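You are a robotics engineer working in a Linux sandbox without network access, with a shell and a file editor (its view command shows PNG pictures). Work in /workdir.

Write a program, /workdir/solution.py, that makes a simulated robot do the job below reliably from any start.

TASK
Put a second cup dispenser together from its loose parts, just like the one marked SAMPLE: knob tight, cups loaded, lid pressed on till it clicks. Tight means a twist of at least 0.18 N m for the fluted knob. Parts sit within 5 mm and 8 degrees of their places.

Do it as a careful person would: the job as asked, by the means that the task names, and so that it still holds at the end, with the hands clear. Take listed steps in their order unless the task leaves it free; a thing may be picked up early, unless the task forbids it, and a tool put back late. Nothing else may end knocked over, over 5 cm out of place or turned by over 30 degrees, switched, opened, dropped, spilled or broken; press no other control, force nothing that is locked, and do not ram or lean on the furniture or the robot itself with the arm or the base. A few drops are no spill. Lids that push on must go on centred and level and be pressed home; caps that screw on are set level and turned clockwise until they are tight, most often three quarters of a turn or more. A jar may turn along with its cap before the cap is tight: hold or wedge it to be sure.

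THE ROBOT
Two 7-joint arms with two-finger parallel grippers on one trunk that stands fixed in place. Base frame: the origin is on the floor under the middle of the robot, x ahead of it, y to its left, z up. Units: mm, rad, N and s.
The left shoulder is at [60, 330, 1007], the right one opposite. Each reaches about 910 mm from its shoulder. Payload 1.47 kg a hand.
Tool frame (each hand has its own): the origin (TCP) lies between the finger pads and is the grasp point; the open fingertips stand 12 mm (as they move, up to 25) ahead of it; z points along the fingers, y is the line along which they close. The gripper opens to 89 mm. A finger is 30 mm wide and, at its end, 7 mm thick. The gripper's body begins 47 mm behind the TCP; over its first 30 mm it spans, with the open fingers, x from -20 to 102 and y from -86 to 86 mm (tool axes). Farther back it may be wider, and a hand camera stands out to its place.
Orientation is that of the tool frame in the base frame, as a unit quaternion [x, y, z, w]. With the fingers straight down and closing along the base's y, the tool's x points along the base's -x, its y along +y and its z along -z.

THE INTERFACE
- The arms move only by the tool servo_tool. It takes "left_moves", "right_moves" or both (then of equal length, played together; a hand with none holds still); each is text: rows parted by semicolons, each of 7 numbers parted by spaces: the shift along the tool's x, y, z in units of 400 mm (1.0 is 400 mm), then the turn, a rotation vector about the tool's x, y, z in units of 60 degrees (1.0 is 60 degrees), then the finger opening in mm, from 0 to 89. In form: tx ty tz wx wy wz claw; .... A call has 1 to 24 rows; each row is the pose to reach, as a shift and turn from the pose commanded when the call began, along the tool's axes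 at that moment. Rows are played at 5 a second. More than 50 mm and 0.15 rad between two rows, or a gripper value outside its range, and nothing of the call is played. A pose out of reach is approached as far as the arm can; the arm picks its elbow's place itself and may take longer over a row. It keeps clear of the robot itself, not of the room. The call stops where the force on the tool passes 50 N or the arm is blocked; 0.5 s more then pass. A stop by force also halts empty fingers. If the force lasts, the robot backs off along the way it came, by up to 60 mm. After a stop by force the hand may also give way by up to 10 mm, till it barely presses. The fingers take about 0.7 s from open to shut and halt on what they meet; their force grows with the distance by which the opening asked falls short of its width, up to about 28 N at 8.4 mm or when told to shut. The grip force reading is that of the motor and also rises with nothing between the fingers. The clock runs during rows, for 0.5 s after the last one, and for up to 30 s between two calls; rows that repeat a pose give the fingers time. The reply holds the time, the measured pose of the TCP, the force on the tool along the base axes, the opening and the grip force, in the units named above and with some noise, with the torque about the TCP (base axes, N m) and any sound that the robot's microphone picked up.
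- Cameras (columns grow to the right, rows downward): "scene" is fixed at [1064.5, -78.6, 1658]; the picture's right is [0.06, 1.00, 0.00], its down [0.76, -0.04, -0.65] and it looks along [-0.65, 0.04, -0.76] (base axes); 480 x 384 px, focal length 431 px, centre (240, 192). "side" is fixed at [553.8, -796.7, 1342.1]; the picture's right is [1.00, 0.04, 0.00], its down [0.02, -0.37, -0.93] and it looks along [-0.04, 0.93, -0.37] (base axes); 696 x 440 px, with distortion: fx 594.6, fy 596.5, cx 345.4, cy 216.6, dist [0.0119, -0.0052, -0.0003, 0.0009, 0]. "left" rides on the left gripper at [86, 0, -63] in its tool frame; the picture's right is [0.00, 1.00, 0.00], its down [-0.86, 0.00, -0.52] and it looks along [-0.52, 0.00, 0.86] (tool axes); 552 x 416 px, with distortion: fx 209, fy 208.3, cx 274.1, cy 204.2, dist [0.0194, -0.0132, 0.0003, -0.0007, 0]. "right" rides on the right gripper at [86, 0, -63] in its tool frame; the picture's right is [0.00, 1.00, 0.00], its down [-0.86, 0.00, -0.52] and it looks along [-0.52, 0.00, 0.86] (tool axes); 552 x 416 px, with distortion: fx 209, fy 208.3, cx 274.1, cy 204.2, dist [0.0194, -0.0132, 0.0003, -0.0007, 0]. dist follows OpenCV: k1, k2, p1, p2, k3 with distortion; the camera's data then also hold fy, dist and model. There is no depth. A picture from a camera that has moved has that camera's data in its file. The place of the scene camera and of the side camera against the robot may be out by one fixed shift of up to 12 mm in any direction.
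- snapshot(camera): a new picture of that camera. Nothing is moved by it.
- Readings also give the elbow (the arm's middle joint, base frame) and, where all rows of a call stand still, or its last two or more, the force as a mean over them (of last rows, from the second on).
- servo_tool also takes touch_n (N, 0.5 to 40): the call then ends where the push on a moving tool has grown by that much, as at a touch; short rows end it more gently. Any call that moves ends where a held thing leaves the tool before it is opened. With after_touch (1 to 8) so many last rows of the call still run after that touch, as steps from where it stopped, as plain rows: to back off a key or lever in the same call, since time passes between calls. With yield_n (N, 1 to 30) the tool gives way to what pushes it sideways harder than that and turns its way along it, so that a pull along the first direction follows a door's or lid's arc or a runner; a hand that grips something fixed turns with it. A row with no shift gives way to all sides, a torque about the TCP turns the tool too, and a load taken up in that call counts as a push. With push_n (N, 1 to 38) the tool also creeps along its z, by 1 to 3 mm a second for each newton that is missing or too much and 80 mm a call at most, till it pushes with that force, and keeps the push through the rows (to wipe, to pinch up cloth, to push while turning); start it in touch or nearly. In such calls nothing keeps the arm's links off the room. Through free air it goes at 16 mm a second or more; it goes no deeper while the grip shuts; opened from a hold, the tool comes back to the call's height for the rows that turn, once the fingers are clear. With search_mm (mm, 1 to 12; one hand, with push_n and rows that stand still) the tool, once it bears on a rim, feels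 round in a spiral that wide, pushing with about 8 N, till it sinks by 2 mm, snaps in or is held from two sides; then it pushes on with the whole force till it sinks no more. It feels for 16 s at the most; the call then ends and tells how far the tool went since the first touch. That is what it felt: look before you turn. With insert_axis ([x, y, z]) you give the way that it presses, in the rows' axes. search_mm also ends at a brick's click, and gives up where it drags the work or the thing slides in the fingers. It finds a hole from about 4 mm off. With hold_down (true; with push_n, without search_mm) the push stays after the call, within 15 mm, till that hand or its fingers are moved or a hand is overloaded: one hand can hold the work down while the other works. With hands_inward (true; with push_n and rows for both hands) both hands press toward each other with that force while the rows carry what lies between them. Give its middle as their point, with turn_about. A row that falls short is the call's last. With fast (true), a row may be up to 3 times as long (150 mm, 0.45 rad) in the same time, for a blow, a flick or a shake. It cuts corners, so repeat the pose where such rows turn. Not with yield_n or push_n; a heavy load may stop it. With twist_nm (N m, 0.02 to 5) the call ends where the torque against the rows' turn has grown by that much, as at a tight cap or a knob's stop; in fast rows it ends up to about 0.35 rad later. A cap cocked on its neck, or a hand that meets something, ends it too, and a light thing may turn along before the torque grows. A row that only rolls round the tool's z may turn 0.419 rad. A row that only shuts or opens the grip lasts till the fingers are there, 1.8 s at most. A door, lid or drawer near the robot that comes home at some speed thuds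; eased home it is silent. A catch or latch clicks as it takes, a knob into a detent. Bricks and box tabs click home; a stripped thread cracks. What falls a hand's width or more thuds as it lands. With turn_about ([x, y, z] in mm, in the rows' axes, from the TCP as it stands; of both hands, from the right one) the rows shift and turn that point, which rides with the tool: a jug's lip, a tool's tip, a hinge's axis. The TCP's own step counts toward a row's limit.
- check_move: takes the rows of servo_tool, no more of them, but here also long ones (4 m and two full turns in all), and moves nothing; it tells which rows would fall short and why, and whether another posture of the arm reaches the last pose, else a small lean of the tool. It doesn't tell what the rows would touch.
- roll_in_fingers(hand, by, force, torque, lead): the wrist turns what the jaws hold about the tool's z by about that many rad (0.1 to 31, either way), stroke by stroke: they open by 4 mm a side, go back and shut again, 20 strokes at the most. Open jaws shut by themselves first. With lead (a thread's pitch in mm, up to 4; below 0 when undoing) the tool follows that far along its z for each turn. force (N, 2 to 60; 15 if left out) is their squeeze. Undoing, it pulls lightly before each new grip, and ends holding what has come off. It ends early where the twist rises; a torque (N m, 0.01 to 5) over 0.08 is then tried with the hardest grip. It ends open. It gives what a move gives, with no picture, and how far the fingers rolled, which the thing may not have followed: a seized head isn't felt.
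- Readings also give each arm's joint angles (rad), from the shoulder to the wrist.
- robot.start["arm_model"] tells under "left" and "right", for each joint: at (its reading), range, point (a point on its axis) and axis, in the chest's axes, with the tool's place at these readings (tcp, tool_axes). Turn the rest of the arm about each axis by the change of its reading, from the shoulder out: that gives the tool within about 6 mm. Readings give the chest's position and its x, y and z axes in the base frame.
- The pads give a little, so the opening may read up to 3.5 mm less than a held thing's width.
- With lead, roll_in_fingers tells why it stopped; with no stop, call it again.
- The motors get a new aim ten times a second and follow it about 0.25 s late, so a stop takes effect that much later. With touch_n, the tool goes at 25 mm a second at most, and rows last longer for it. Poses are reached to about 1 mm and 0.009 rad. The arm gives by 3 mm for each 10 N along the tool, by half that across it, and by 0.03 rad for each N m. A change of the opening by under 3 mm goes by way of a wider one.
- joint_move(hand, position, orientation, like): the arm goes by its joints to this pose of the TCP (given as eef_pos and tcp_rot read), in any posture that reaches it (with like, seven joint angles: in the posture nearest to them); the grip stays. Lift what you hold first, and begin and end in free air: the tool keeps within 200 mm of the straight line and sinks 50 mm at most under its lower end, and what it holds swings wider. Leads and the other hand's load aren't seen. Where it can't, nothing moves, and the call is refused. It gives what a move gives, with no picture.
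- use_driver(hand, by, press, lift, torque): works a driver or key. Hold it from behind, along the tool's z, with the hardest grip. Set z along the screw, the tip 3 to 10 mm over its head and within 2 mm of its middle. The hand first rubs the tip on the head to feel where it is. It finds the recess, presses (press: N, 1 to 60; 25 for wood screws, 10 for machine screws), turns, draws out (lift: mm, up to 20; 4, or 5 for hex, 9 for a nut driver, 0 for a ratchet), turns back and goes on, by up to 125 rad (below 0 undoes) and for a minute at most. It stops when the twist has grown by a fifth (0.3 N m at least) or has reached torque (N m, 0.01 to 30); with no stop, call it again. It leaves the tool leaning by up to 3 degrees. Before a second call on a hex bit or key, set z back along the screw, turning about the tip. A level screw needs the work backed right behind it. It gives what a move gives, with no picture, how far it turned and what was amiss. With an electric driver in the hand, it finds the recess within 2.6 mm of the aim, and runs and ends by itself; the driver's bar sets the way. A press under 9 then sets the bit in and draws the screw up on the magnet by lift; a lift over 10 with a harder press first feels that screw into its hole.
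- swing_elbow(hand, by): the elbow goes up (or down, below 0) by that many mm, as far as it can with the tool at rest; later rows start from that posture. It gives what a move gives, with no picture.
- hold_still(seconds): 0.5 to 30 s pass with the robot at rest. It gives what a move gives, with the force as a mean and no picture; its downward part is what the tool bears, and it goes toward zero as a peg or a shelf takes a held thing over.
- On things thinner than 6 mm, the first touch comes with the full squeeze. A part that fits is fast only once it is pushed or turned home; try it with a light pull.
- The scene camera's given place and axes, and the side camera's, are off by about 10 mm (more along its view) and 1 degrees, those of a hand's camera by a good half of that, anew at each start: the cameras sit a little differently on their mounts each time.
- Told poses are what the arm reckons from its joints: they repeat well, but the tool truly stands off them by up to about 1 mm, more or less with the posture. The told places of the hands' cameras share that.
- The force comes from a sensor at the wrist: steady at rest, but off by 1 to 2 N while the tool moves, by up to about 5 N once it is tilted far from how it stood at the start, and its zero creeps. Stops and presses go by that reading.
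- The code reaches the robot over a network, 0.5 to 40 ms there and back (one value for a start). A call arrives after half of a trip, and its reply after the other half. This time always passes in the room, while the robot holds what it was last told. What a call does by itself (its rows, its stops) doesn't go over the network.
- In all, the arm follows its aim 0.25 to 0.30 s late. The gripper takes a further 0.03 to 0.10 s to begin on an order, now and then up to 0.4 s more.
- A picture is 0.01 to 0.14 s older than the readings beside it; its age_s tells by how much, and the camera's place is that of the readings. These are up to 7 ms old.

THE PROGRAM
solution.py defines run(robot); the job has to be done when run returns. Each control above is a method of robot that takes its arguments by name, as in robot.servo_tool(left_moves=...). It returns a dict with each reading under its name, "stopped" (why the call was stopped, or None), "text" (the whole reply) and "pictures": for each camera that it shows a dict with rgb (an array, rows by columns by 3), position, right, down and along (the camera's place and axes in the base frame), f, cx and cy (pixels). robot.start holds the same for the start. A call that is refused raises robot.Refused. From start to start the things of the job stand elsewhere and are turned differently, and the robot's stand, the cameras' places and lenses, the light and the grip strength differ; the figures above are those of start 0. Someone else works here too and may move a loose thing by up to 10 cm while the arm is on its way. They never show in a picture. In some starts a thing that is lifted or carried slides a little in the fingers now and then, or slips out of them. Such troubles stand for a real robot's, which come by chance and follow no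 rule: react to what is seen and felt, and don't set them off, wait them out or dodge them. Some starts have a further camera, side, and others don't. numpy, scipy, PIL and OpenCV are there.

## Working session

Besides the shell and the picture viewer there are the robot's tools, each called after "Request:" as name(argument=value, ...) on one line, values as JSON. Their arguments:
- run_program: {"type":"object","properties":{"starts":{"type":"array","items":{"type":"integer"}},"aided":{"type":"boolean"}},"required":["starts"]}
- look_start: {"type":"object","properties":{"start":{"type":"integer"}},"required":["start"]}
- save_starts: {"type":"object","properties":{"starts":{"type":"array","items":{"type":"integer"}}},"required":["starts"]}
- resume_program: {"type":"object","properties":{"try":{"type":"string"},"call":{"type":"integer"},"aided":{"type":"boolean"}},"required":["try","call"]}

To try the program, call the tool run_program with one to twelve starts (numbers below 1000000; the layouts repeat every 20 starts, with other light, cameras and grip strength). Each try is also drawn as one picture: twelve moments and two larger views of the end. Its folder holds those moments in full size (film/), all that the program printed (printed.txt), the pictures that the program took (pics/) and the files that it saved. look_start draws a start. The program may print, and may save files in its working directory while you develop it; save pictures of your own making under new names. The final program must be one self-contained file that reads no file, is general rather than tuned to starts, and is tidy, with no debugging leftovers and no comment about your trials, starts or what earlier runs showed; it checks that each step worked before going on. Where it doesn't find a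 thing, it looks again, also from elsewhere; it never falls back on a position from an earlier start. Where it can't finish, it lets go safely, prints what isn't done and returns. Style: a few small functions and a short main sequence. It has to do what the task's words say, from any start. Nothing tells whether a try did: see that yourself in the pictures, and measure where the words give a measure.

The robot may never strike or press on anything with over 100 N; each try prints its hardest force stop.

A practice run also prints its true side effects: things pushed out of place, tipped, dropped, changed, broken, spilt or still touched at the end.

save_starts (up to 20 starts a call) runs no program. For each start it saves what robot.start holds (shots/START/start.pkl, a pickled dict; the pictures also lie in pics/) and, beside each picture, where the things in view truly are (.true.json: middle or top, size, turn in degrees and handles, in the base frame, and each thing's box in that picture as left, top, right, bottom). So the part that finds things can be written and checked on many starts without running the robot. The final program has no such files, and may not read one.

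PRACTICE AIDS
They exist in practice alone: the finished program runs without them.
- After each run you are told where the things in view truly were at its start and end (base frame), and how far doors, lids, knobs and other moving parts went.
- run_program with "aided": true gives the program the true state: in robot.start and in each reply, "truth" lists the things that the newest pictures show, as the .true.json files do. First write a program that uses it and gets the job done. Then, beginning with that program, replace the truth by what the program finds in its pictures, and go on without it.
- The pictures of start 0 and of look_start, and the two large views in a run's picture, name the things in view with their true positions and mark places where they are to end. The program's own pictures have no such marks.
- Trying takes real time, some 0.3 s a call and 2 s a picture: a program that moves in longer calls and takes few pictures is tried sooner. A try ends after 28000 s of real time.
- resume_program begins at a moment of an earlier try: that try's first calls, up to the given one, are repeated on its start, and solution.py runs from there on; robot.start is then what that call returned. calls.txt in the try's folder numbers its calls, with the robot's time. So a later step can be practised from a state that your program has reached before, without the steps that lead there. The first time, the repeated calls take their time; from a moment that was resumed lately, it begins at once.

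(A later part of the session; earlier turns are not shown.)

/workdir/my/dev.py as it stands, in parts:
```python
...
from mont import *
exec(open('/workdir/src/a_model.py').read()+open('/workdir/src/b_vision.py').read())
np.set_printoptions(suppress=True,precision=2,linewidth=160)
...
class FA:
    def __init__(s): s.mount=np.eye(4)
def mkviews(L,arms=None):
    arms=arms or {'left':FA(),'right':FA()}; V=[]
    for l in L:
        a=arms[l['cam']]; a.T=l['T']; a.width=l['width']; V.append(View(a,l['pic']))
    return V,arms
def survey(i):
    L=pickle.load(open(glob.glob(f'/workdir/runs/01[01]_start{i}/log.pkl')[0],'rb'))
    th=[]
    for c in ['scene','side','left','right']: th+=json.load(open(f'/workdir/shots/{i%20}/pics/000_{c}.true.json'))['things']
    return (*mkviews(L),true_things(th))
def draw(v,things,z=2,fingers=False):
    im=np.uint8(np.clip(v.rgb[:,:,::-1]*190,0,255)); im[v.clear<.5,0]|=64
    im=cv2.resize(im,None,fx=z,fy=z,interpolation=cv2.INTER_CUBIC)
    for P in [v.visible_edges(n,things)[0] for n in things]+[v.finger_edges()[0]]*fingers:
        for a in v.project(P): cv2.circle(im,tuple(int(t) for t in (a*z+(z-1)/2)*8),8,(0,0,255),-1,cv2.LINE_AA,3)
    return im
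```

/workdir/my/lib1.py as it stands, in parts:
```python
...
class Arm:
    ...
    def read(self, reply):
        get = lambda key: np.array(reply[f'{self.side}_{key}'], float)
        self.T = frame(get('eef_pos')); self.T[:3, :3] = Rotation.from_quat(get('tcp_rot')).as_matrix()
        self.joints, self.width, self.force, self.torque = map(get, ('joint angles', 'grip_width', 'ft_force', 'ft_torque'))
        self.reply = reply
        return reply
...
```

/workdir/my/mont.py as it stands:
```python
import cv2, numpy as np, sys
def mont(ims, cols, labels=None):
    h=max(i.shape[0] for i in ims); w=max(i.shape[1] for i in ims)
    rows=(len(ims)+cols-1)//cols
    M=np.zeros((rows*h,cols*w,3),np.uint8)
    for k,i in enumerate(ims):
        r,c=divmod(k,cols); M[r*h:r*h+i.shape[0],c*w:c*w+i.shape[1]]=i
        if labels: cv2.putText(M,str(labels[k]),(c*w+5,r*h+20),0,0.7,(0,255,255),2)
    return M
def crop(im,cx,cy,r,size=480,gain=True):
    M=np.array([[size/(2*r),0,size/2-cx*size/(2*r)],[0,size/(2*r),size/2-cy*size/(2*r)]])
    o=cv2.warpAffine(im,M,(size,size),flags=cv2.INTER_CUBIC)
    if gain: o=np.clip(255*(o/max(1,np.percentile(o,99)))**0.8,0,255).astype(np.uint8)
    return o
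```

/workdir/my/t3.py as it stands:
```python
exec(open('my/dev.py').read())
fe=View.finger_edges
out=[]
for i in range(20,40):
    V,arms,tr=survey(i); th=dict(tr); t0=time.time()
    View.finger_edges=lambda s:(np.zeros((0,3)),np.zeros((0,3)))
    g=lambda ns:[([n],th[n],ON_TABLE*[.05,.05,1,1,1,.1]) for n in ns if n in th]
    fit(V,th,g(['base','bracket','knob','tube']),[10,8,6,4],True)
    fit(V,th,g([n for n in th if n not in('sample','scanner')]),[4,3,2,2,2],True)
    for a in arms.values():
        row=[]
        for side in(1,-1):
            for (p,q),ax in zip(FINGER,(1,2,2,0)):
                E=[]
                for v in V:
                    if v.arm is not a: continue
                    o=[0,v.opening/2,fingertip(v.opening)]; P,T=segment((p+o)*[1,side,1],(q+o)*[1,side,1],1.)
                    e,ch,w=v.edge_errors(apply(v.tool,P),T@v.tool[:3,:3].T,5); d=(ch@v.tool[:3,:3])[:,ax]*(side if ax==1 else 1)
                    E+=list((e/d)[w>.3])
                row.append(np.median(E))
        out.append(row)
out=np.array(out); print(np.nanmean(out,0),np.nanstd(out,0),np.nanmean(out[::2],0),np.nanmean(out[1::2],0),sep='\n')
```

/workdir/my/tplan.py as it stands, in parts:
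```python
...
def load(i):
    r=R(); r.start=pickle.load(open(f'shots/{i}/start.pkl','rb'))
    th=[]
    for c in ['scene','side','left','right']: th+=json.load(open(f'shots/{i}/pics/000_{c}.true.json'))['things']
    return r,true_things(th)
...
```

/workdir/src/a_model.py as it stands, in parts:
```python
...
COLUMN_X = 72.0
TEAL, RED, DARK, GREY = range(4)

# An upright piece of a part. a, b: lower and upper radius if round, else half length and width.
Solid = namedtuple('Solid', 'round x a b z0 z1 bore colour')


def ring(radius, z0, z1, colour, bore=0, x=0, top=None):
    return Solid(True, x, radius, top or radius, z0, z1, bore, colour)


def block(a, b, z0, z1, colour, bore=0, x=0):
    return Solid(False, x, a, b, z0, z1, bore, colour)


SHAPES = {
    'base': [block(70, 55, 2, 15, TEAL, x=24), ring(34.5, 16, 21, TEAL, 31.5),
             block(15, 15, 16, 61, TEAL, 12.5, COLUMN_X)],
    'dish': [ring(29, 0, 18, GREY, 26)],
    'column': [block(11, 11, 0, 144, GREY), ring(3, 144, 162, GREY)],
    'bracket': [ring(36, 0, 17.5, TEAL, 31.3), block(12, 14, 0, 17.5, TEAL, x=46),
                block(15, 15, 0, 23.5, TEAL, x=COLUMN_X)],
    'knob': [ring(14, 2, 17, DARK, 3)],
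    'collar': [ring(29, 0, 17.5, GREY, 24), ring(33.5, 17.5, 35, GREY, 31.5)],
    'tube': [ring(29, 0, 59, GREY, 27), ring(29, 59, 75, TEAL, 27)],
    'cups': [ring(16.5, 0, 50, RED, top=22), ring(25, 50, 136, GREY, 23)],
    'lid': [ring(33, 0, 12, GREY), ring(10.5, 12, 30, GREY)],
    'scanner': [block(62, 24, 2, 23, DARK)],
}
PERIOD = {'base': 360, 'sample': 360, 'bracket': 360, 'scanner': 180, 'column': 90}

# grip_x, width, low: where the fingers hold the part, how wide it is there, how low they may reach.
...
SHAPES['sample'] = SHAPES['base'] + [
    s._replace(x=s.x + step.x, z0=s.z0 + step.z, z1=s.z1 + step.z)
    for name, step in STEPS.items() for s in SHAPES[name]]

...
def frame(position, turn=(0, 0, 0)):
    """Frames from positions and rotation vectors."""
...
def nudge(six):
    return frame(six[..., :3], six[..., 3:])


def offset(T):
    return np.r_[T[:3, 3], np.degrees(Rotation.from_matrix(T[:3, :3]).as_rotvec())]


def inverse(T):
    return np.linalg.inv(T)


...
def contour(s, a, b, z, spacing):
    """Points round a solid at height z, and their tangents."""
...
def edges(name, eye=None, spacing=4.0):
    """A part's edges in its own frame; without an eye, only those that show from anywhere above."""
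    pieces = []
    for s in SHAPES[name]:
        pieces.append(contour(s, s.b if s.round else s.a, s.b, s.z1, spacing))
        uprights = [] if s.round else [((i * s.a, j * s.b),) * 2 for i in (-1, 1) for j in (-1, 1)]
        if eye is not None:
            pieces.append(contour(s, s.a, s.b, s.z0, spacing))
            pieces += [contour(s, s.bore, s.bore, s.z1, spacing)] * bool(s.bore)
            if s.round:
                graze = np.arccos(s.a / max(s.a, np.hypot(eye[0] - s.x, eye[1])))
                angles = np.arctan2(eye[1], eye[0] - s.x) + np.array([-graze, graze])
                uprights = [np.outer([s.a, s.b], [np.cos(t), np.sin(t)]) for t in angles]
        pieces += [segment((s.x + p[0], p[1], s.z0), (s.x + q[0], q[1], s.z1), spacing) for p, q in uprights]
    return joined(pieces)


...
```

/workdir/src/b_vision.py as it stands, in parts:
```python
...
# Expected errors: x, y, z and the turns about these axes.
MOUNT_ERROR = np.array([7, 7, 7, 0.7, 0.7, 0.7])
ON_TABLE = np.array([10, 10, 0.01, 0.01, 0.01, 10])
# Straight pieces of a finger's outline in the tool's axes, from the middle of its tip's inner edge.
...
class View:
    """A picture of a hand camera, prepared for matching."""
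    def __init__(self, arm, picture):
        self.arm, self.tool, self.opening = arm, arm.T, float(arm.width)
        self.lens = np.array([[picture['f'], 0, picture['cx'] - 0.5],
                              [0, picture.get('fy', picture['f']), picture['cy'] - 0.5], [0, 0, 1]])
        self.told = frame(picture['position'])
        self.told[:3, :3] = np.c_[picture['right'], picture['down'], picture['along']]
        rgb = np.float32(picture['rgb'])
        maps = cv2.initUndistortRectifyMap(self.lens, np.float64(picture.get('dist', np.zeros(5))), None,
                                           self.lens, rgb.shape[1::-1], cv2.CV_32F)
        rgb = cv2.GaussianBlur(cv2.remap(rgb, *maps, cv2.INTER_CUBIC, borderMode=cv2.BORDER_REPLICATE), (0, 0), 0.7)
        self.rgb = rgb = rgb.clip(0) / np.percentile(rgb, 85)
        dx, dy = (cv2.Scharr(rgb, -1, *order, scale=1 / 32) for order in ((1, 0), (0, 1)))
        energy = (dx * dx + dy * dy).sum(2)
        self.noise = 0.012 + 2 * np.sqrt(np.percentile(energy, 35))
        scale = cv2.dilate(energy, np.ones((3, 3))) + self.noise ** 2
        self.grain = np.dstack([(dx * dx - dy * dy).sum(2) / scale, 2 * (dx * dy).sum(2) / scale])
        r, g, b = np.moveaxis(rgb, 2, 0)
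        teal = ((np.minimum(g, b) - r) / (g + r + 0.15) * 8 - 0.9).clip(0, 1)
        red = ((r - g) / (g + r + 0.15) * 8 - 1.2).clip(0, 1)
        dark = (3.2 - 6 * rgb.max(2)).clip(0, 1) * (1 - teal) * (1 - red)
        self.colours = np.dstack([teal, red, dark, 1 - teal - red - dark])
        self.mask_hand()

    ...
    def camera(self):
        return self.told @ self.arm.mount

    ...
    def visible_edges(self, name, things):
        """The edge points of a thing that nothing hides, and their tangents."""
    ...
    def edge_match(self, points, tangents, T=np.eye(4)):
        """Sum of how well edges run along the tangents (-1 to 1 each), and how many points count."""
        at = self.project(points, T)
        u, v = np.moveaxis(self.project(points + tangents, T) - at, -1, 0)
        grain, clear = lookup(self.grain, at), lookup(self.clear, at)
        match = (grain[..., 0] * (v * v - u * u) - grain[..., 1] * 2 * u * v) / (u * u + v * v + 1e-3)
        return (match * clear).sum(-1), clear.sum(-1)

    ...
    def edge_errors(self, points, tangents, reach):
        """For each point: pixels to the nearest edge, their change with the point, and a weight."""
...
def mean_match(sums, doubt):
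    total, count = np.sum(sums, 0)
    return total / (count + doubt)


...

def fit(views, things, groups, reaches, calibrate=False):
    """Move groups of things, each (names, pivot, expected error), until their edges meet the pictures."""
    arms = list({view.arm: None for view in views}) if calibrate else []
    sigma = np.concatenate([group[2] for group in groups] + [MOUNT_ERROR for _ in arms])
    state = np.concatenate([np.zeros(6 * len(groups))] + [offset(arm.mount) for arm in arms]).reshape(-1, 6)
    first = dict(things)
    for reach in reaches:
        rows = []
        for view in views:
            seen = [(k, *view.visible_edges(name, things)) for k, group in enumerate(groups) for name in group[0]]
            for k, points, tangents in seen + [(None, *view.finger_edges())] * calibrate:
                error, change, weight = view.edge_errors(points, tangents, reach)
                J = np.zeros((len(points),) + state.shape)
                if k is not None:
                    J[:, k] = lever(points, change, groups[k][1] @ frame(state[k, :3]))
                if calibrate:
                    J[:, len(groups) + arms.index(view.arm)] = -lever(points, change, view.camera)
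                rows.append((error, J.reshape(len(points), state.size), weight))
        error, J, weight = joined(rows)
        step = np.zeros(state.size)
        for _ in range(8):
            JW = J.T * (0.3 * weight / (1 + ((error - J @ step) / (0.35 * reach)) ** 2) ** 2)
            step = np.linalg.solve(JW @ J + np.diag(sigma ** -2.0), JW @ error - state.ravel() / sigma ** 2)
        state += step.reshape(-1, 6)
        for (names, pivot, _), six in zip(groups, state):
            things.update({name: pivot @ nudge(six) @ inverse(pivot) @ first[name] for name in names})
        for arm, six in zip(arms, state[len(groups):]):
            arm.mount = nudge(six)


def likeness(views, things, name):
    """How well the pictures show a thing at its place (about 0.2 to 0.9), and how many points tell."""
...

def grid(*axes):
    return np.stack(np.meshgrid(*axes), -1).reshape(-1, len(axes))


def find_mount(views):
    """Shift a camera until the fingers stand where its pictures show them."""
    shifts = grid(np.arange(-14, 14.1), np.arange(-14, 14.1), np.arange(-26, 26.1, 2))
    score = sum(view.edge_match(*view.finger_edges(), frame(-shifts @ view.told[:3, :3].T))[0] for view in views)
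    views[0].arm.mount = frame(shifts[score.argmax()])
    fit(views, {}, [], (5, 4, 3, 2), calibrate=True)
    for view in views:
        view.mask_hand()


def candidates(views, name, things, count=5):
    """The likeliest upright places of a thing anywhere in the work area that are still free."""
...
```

View /workdir/my/b.png

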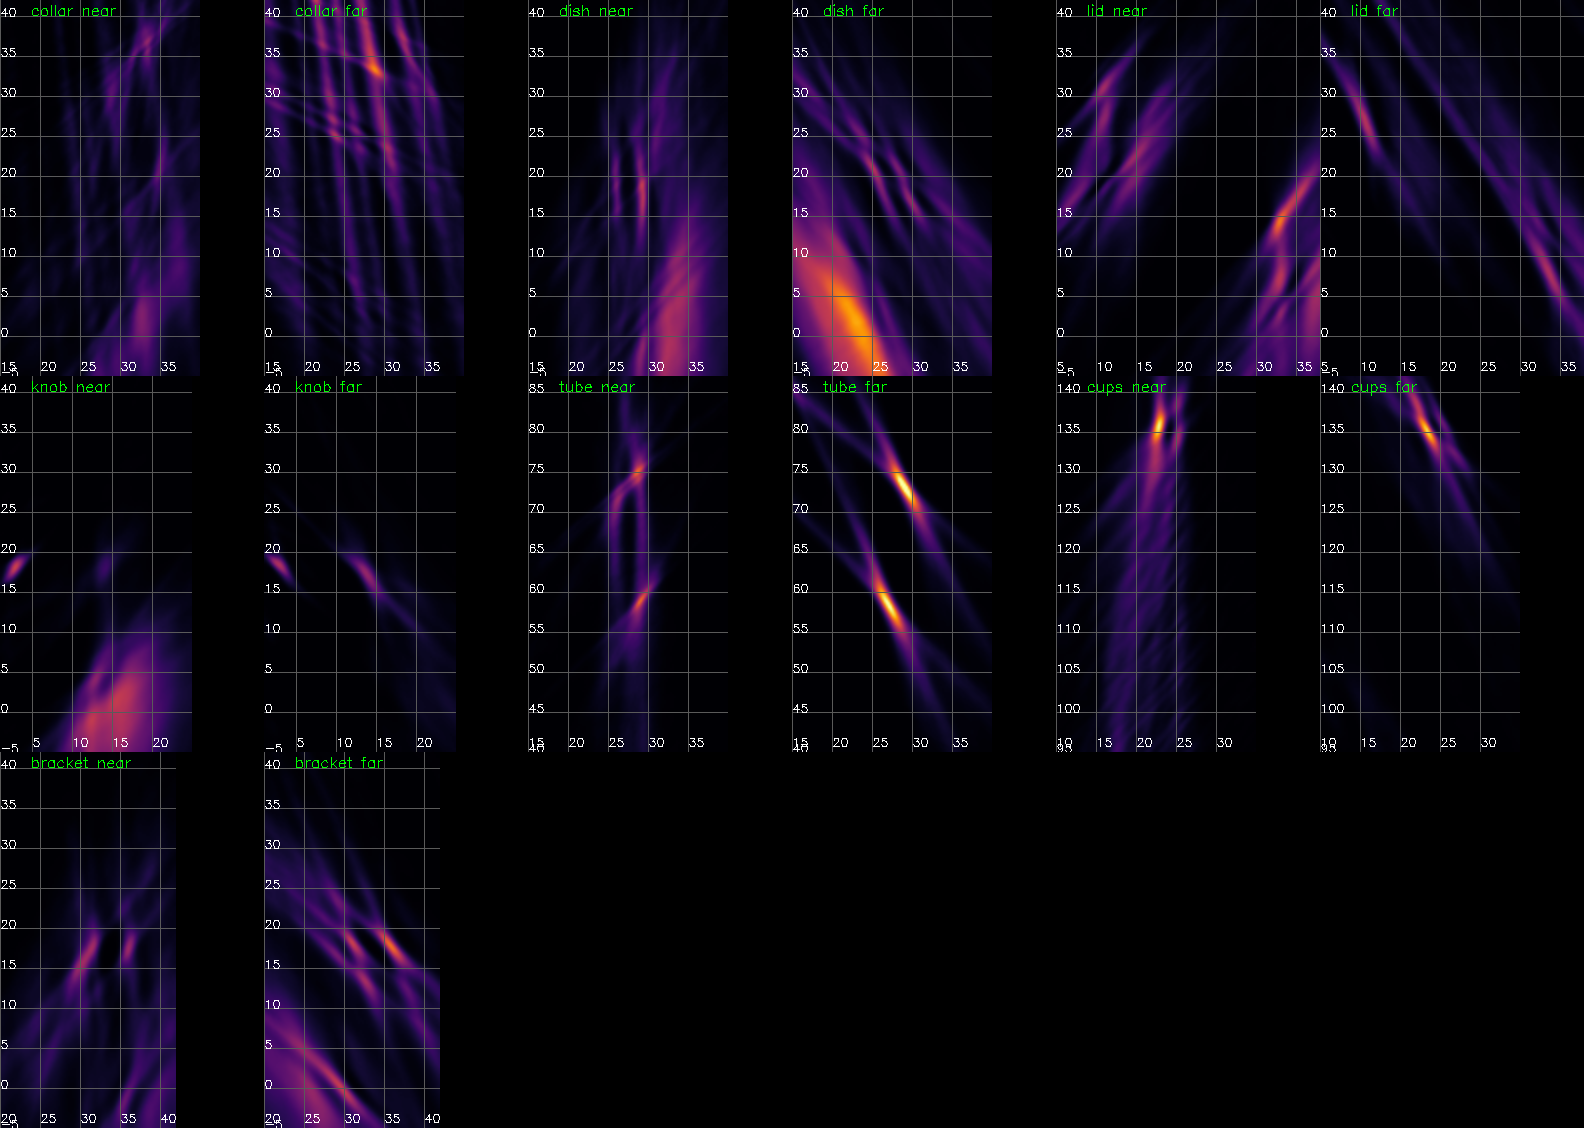

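```bash
cd /workdir; cat > my/t9.py <<'EOF'
exec(open('my/dev.py').read())
L=pickle.load(open('runs/004_start14/log.pkl','rb'))[4:]
for l in L: l['T']=frame(l['p']); l['T'][:3,:3]=l['R']
V,arms=mkviews(L)
for v,l in list(zip(V,L))[:8]: print(l['cam'],offset(inverse(v.tool)@v.told),v.lens[0])
for v in survey(34)[0]: print(offset(inverse(v.tool)@v.told))
EOF
python3 my/t9.py
```

```text
right [ 85.45   0.01 -62.1  -24.48 -24.36  87.37] [209.    0.  273.6]
left [ 86.29  -0.6  -63.58 -24.37 -24.41  87.59] [209.    0.  273.6]
left [ 86.85   0.03 -63.23 -24.34 -24.35  87.58] [209.    0.  273.6]
left [ 86.93   1.11 -63.31 -24.45 -24.46  87.64] [209.    0.  273.6]
left [ 87.52   0.25 -62.94 -24.38 -24.38  87.64] [209.    0.  273.6]
left [ 86.3    0.93 -63.26 -24.46 -24.4   87.56] [209.    0.  273.6]
left [ 87.3    0.13 -63.13 -24.4  -24.4   87.59] [209.    0.  273.6]
left [ 86.1    0.52 -63.76 -24.42 -24.33  87.61] [209.    0.  273.6]
[ 86.    -0.9  -63.7  -24.31 -24.31  87.59]
[ 86.65   0.3  -62.65 -24.24 -24.32  87.59]
[ 87.08  -0.48 -63.3  -24.5  -24.24  87.55]
[ 86.65   0.8  -63.25 -24.48 -24.47  87.49]
[ 86.22  -0.61 -62.34 -24.4  -24.53  87.53]
[ 85.16  -0.2  -62.79 -24.43 -24.51  87.55]
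```

```bash
cd /workdir; cat > my/t9.py <<'EOF'
exec(open('my/dev.py').read())
A=np.array([[offset(inverse(v.tool)@v.told) for v in survey(i)[0]] for i in range(20,40)])
print(A.mean(0)); print(A.std(0)); print(A.mean((0,1)))
N=nudge(A.mean((0,1))); R=[]
View.finger_edges=lambda s:(np.zeros((0,3)),np.zeros((0,3)))
for i in range(20,40,2):
  r=[]
  for mode in (0,1):
    V,arms,tr=survey(i); th=dict(tr)
    if mode:
        for v in V: v.told=v.tool@N
    g=lambda ns:[([n],th[n],ON_TABLE*[.05,.05,1,1,1,.1]) for n in ns if n in th]
    fit(V,th,g(['base','bracket','knob','tube']),[10,8,6,4,3,2,2],True)
    E=np.concatenate([v.edge_errors(*v.visible_edges(n,th),2)[0] for v in V for n in('base','bracket','tube')])
    r+=[np.mean([likeness(V,th,n)[0] for n in('base','bracket','tube')]),np.abs(E).mean()]
  R.append(r)
print(np.round(R,3).tolist()); print(np.mean(R,0).round(4).tolist())
EOF
python3 my/t9.py 2>/dev/null
```

```text
[[ 86.25  -0.23 -63.43 -24.41 -24.4   87.59]
 [ 86.15   0.1  -62.28 -24.42 -24.38  87.57]
 [ 86.44   0.08 -63.34 -24.41 -24.4   87.55]
 [ 86.06   0.1  -63.43 -24.39 -24.4   87.57]
 [ 85.97   0.08 -62.31 -24.37 -24.39  87.58]
 [ 85.85  -0.13 -62.31 -24.4  -24.43  87.57]]
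[[0.75 0.56 0.83 0.05 0.04 0.07]
 [0.51 0.7  0.28 0.06 0.05 0.06]
 [0.69 0.72 0.97 0.07 0.07 0.07]
 [0.82 0.59 0.86 0.08 0.06 0.09]
 [0.6  0.52 0.39 0.06 0.07 0.09]
 [0.49 0.66 0.41 0.06 0.05 0.07]]
[ 86.12   0.   -62.85 -24.4  -24.4   87.57]
[[0.523, 0.58, 0.533, 0.563], [0.537, 0.544, 0.529, 0.56], [0.567, 0.564, 0.565, 0.573], [0.534, 0.542, 0.525, 0.553], [0.562, 0.579, 0.575, 0.556], [0.556, 0.555, 0.557, 0.55], [0.546, 0.596, 0.555, 0.562], [0.557, 0.518, 0.548, 0.528], [0.553, 0.524, 0.568, 0.489], [0.525, 0.583, 0.531, 0.571]]
[0.5461, 0.5584, 0.5487, 0.5506]
```

```bash
cd /workdir; python3 - <<'EOF'
s=open('src/b_vision.py').read()
s=s.replace("""        self.told = frame(picture['position'])
        self.told[:3, :3] = np.c_[picture['right'], picture['down'], picture['along']]
""","")
s=s.replace("return self.told @ self.arm.mount","return self.tool @ self.arm.camera @ self.arm.mount")
s=s.replace("-shifts @ view.told[:3, :3].T","-shifts @ view.camera[:3, :3].T")
open('src/b_vision.py','w').write(s)
s=open('my/dev.py').read()
s=s.replace("def __init__(s): s.mount=np.eye(4)","def __init__(s): s.mount=np.eye(4); s.camera=nudge(np.array([86.1,0,-62.9,-24.4,-24.4,87.57]))")
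open('my/dev.py','w').write(s)
EOF
python3 my/t7.py; python3 my/t6.py 2>/dev/null; python3 my/t8.py;  python3 my/t3.py 2>/dev/null
```

```text
[-3.55  7.16  6.43 -0.39 -0.16  0.2 ] [88.8, 88.8, 88.8, 88.8, 88.8, 88.8]
[ 4.08  1.04 -3.4   0.45  0.32  0.14] [88.8, 88.8, 88.8, 88.8, 88.8, 88.8]
[array([-3.32,  7.02,  6.68, -0.41, -0.3 ,  0.18]), array([ 3.58,  1.09, -3.29,  0.45,  0.55,  0.14])]
[ 0.12  0.04  0.08  0.33  0.17 -0.01 -0.05  0.58]
[0.63 0.99 1.19 1.05 0.68 1.09 1.   1.39]
[ 0.13  0.09  0.18  0.19  0.17  0.01 -0.03  0.58]
[ 0.12 -0.01 -0.01  0.47  0.17 -0.03 -0.07  0.58]
```

View /workdir/my/b.png

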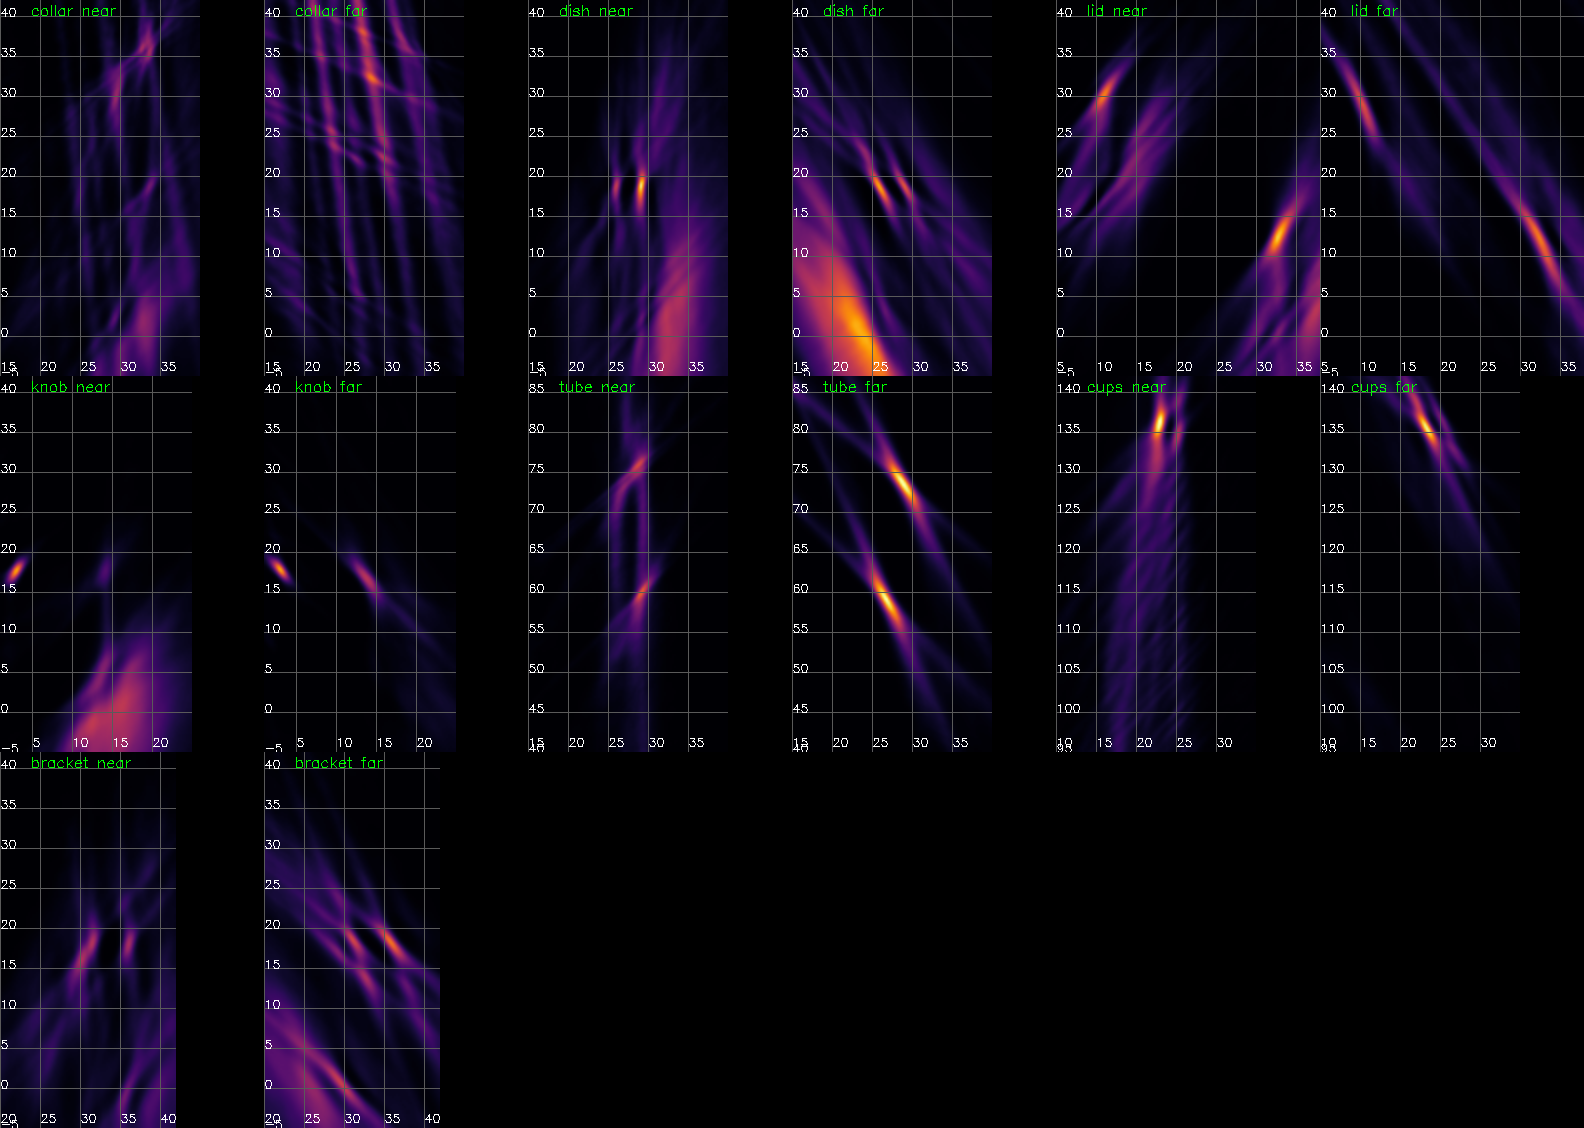

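```bash
cd /workdir; python3 - <<'EOF'
s=open('src/a_model.py').read()
a=s.index("# An upright piece of a part."); b=s.index("PERIOD =")
s=s[:a]+'''# An upright piece of a part. a, b: lower and upper radius if round, else half length and width.
# rims: further edges that go round it, each (radius, height).
Solid = namedtuple('Solid', 'round x a b z0 z1 colour bore rims')


def ring(radius, z0, z1, colour, bore=0, rims=(), x=0, top=None):
    return Solid(True, x, radius, top or radius, z0, z1, colour, bore, rims)


def block(a, b, z0, z1, colour, rims=(), x=0):
    return Solid(False, x, a, b, z0, z1, colour, 0, rims)


SHAPES = {
    'base': [block(70, 55, 2, 15, TEAL, x=24), ring(34.5, 16, 21, TEAL, 30, [(31.5, 21)]),
             block(15, 15, 16, 61, TEAL, [(12.5, 61)], COLUMN_X)],
    'dish': [ring(29, 0, 18.4, GREY, 25.7, [(25.7, 18.4)])],
    'column': [block(11, 11, 0, 144, GREY), ring(2.8, 144, 162, GREY)],
    'bracket': [ring(36, 0, 18, TEAL, 30, [(31.5, 18), (30, 0)]), block(12, 14, 0, 18, TEAL, x=46),
                block(15, 15, 0, 23.5, TEAL, x=COLUMN_X), ring(4, 22, 23.5, TEAL, x=COLUMN_X)],
    'knob': [ring(13.5, 5, 17, DARK, rims=[(2.8, 17.7)])],
    'collar': [ring(29, 0, 19, GREY, 24.5), ring(33.4, 18, 35.3, GREY, 29.3, [(29.3, 31), (24.5, 23)])],
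    'tube': [ring(28.9, 0, 59.3, GREY, 26.6), ring(28.9, 59.3, 74.7, TEAL, 26.6, [(26.6, 73.5), (26.6, 59.3)])],
    'cups': [ring(16.5, 0, 52, RED, top=22), ring(25, 52, 135.3, GREY, rims=[(22.8, 135.6)])],
    'lid': [ring(32.5, 0, 12.4, GREY), ring(10.4, 12.4, 29.6, GREY)],
    'scanner': [block(62, 23, 3, 22, DARK)],
}
'''+s[b:]
s=s.replace("""    s._replace(x=s.x + step.x, z0=s.z0 + step.z, z1=s.z1 + step.z)
""","""    s._replace(x=s.x + step.x, z0=s.z0 + step.z, z1=s.z1 + step.z, rims=())
""")
s=s.replace("pieces += [contour(s, s.bore, s.bore, s.z1, spacing)] * bool(s.bore)","pieces += [contour(s, radius, radius, z, spacing) for radius, z in s.rims]")
open('src/a_model.py','w').write(s)

s=open('src/b_vision.py').read()
s=s.replace("""        self.grain = np.dstack([(dx * dx - dy * dy).sum(2) / scale, 2 * (dx * dy).sum(2) / scale])
""","""        grain = np.dstack([(dx * dx - dy * dy).sum(2) / scale, 2 * (dx * dy).sum(2) / scale])
        self.grain = 1.3 * grain - BP * cv2.GaussianBlur(grain, (0, 0), 3)
""")
s=s.replace("MOUNT_ERROR =","BP = 0.8\nMOUNT_ERROR =")
s=s.replace('''def grid(*axes):''','''def align(views, things, names, pivot, error):
    """Fit things as one body: try many poses within the expected error, then refine the best."""
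    trials = np.random.default_rng(0).normal(size=(2500, 6)) * (error > 0.6)
    moves = pivot @ nudge(trials * error) @ inverse(pivot)
    score = mean_match([view.edge_match(*view.visible_edges(name, things), moves)
                        for view in views for name in names], 20)
    best = (score - 0.004 * (trials ** 2).sum(1)).argmax()
    fit(views, things, [(names, pivot, error)], (2.5, 2, 2), guess=trials[best] * error)


def grid(*axes):''')
s=s.replace("def fit(views, things, groups, reaches, calibrate=False):","def fit(views, things, groups, reaches, calibrate=False, guess=np.zeros(6)):")
s=s.replace("""    state = np.concatenate([np.zeros(6 * len(groups))] + [offset(arm.mount) for arm in arms]).reshape(-1, 6)
    first = dict(things)
    for reach in reaches:
""","""    state = np.array([guess for _ in groups] + [offset(arm.mount) for arm in arms])
    first = dict(things)

    def adopt():
        for (names, pivot, _), six in zip(groups, state):
            things.update({name: pivot @ nudge(six) @ inverse(pivot) @ first[name] for name in names})
        for arm, six in zip(arms, state[len(groups):]):
            arm.mount = nudge(six)

    adopt()
    for reach in reaches:
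""")
s=s.replace("""        state += step.reshape(-1, 6)
        for (names, pivot, _), six in zip(groups, state):
            things.update({name: pivot @ nudge(six) @ inverse(pivot) @ first[name] for name in names})
        for arm, six in zip(arms, state[len(groups):]):
            arm.mount = nudge(six)
""","""        state += step.reshape(-1, 6)
        adopt()
""")
s=s.replace("ON_TABLE = np.array([10, 10, 0.01, 0.01, 0.01, 10])","ON_TABLE = np.array([4, 4, 0.01, 0.01, 0.01, 5])")
open('src/b_vision.py','w').write(s)
EOF
cat > my/t5.py <<'EOF'
exec(open('my/dev.py').read())
BP=float(sys.argv[1]); OUT={}
for i in map(int,sys.argv[2:]):
    V,arms,tr=survey(i); t0=time.time()
    for a in arms.values():
        vs=[v for v in V if v.arm is a]
        for v in vs: v.clear[:]=1
        find_mount(vs)
    th={}; line=''
    for n in ['base','sample','bracket','tube','knob','scanner','cups','collar','lid','dish','column']:
        R=[]
        for T in candidates(V,n,{k:v for k,v in th.items() if k not in('collar','lid','dish')}):
            t=dict(th); t[n]=T
            align(V,t,[n],T,ON_TABLE*[1,1,1,1,1,1 if n in PERIOD else .01]); e,c,k=likeness(V,t,n); R.append((e*c**.5,e,c,t[n]))
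        R.sort(key=lambda r:-r[0]); th[n]=R[0][3]
        d=[np.linalg.norm((r[3]-tr.get(n,R[0][3]))[:3,3]) for r in R]
        good=max([r[1] for r,x in zip(R,d) if x<6],default=0); bad=max([r[1] for r,x in zip(R,d) if x>25],default=0)
        OUT.setdefault(n,[]).append((good,bad,d[0]))
        line+=f' {n[:4]} {good:.2f}/{bad:.2f} {d[0]:.1f}'
        if n=='base': fit(V,th,[([n],th[n],ON_TABLE)],(4,3,2),True)
    print(i,int(time.time()-t0),line,flush=True)
for n,o in OUT.items(): o=np.array(o); print(n,'good',o[:,0].mean().round(2),o[:,0].min().round(2),'bad',o[:,1].mean().round(2),o[:,1].max().round(2),'err',np.median(o[:,2]).round(1),o[:,2].max().round(1))
EOF
export OMP_NUM_THREADS=1 OPENBLAS_NUM_THREADS=1; (python3 my/t5.py 0 20 23 27 30 31 36 > /tmp/a.txt 2>&1 & python3 my/t5.py 0.9 20 23 27 30 31 36 > /tmp/b.txt 2>&1; wait; cat /tmp/a.txt /tmp/b.txt)
```

```text
20 20  base 0.59/0.27 1.2 samp 0.54/0.06 0.7 brac 0.72/0.07 1.1 tube 0.68/0.09 0.6 knob 0.74/0.11 1.0 scan 0.20/0.06 0.0 cups 0.56/0.13 0.4 coll 0.56/0.33 0.5 lid 0.66/0.35 1.2 dish 0.53/0.50 1.0 colu 0.58/0.16 0.8
23 21  base 0.48/0.25 0.9 samp 0.54/0.10 0.9 brac 0.71/0.11 1.0 tube 0.68/0.08 0.5 knob 0.66/0.14 0.6 scan 0.57/0.36 0.0 cups 0.65/0.19 0.5 coll 0.55/0.38 0.8 lid 0.70/0.37 0.9 dish 0.54/0.41 0.5 colu 0.48/0.26 0.3
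27 20  base 0.49/0.27 1.8 samp 0.54/0.13 2.1 brac 0.66/0.18 1.0 tube 0.83/0.11 1.6 knob 0.62/0.15 0.5 scan 0.62/0.43 0.0 cups 0.51/0.15 1.6 coll 0.54/0.39 2.2 lid 0.67/0.41 1.3 dish 0.54/0.40 1.8 colu 0.45/0.25 1.8
30 21  base 0.56/0.29 1.0 samp 0.59/0.02 0.7 brac 0.75/0.11 0.7 tube 0.81/0.08 0.9 knob 0.77/0.19 0.9 scan 0.59/0.38 0.0 cups 0.00/0.13 275.9 coll 0.58/0.42 0.1 lid 0.72/0.45 0.6 dish 0.62/0.56 0.7 colu 0.53/0.20 1.1
31 22  base 0.50/0.25 1.0 samp 0.55/0.00 1.1 brac 0.66/0.07 0.2 tube 0.78/0.11 0.9 knob 0.74/0.20 0.6 scan 0.60/0.13 2.3 cups 0.54/0.10 1.4 coll 0.55/0.38 0.6 lid 0.70/0.36 0.6 dish 0.53/0.44 0.3 colu 0.53/0.20 0.6
36 25  base 0.48/0.26 0.9 samp 0.59/0.15 0.5 brac 0.73/-0.01 1.5 tube 0.77/0.25 0.5 knob 0.72/0.13 0.7 scan 0.46/0.08 0.0 cups 0.51/0.15 1.3 coll 0.00/0.44 249.8 lid 0.74/0.45 1.1 dish 0.83/0.40 13.1 colu 0.53/0.20 0.2
base good 0.52 0.48 bad 0.27 0.29 err 1.0 1.8
sample good 0.56 0.54 bad 0.08 0.15 err 0.8 2.1
bracket good 0.7 0.66 bad 0.09 0.18 err 1.0 1.5
tube good 0.76 0.68 bad 0.12 0.25 err 0.7 1.6
knob good 0.71 0.62 bad 0.15 0.2 err 0.7 1.0
scanner good 0.51 0.2 bad 0.24 0.43 err 0.0 2.3
cups good 0.46 0.0 bad 0.14 0.19 err 1.4 275.9
collar good 0.46 0.0 bad 0.39 0.44 err 0.7 249.8
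lid good 0.7 0.66 bad 0.4 0.45 err 1.0 1.3
dish good 0.6 0.53 bad 0.45 0.56 err 0.9 13.1
column good 0.52 0.45 bad 0.21 0.26 err 0.7 1.8
20 20  base 0.38/0.17 1.2 samp 0.35/0.02 0.7 brac 0.51/0.02 1.1 tube 0.49/0.05 0.9 knob 0.62/0.07 1.0 scan 0.04/0.03 0.0 cups 0.38/0.08 0.4 coll 0.29/0.16 0.6 lid 0.47/0.11 1.2 dish 0.32/0.24 1.0 colu 0.45/0.11 0.8
23 21  base 0.28/0.15 0.8 samp 0.34/0.02 0.8 brac 0.46/0.08 1.0 tube 0.48/0.06 0.6 knob 0.54/0.10 0.6 scan 0.31/0.03 0.0 cups 0.48/0.12 0.6 coll 0.30/0.19 0.6 lid 0.48/0.18 0.8 dish 0.32/0.20 0.5 colu 0.38/0.17 0.4
27 20  base 0.25/0.14 1.8 samp 0.32/0.01 2.1 brac 0.42/0.02 1.0 tube 0.60/0.03 1.6 knob 0.48/0.10 0.5 scan 0.41/0.29 0.0 cups 0.00/0.19 23.7 coll 0.29/0.16 2.3 lid 0.45/0.22 1.3 dish 0.29/0.16 1.7 colu 0.34/0.08 1.8
30 21  base 0.34/0.19 1.0 samp 0.22/0.02 0.5 brac 0.49/0.06 0.7 tube 0.59/0.05 0.8 knob 0.61/0.14 0.9 scan 0.33/0.17 0.0 cups 0.00/0.06 561.6 coll 0.31/0.19 0.2 lid 0.51/0.21 0.7 dish 0.35/0.20 0.8 colu 0.39/0.15 1.1
31 22  base 0.28/0.10 1.0 samp 0.34/0.02 1.1 brac 0.41/0.01 0.2 tube 0.54/0.06 0.9 knob 0.61/0.13 0.6 scan 0.36/0.06 2.3 cups 0.00/0.05 49.7 coll 0.29/0.18 0.7 lid 0.48/0.05 0.6 dish 0.31/0.20 0.3 colu 0.41/0.12 0.6
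36 24  base 0.27/0.09 0.9 samp 0.20/0.01 0.5 brac 0.47/0.04 1.1 tube 0.55/0.10 0.5 knob 0.59/0.09 0.7 scan 0.28/0.09 0.0 cups 0.34/0.03 1.3 coll 0.00/0.20 249.8 lid 0.50/0.23 1.1 dish 0.54/0.18 13.3 colu 0.43/0.14 0.2
base good 0.3 0.25 bad 0.14 0.19 err 1.0 1.8
sample good 0.29 0.2 bad 0.02 0.02 err 0.7 2.1
bracket good 0.46 0.41 bad 0.04 0.08 err 1.0 1.1
tube good 0.54 0.48 bad 0.06 0.1 err 0.8 1.6
knob good 0.57 0.48 bad 0.11 0.14 err 0.7 1.0
scanner good 0.29 0.04 bad 0.11 0.29 err 0.0 2.3
cups good 0.2 0.0 bad 0.09 0.19 err 12.5 561.6
collar good 0.25 0.0 bad 0.18 0.2 err 0.6 249.8
lid good 0.48 0.45 bad 0.17 0.23 err 1.0 1.3
dish good 0.35 0.29 bad 0.2 0.24 err 0.9 13.3
column good 0.4 0.34 bad 0.13 0.17 err 0.7 1.8
```

```bash
cd /workdir; cat > my/t10.py <<'EOF'
exec(open('my/dev.py').read())
V,arms,tr=survey(int(sys.argv[1]))
for a in arms.values():
    vs=[v for v in V if v.arm is a]
    for v in vs: v.clear[:]=1
    find_mount(vs)
print({k:v[:2,3] for k,v in tr.items()})
cv2.imwrite('my/a.png',mont([draw(v,tr,2)[:620,100:1000] for v in V],2))
EOF
python3 my/t10.py 36
```

```text
{'base': array([430.94,  17.84]), 'dish': array([372., 167.]), 'column': array([595.,   6.]), 'bracket': array([621.63, -93.65]), 'collar': array([620., 142.]), 'tube': array([557.,  78.]), 'cups': array([663.,  41.]), 'knob': array([339., 238.]), 'lid': array([285., 110.]), 'sample': array([505.99, 245.35])}
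```

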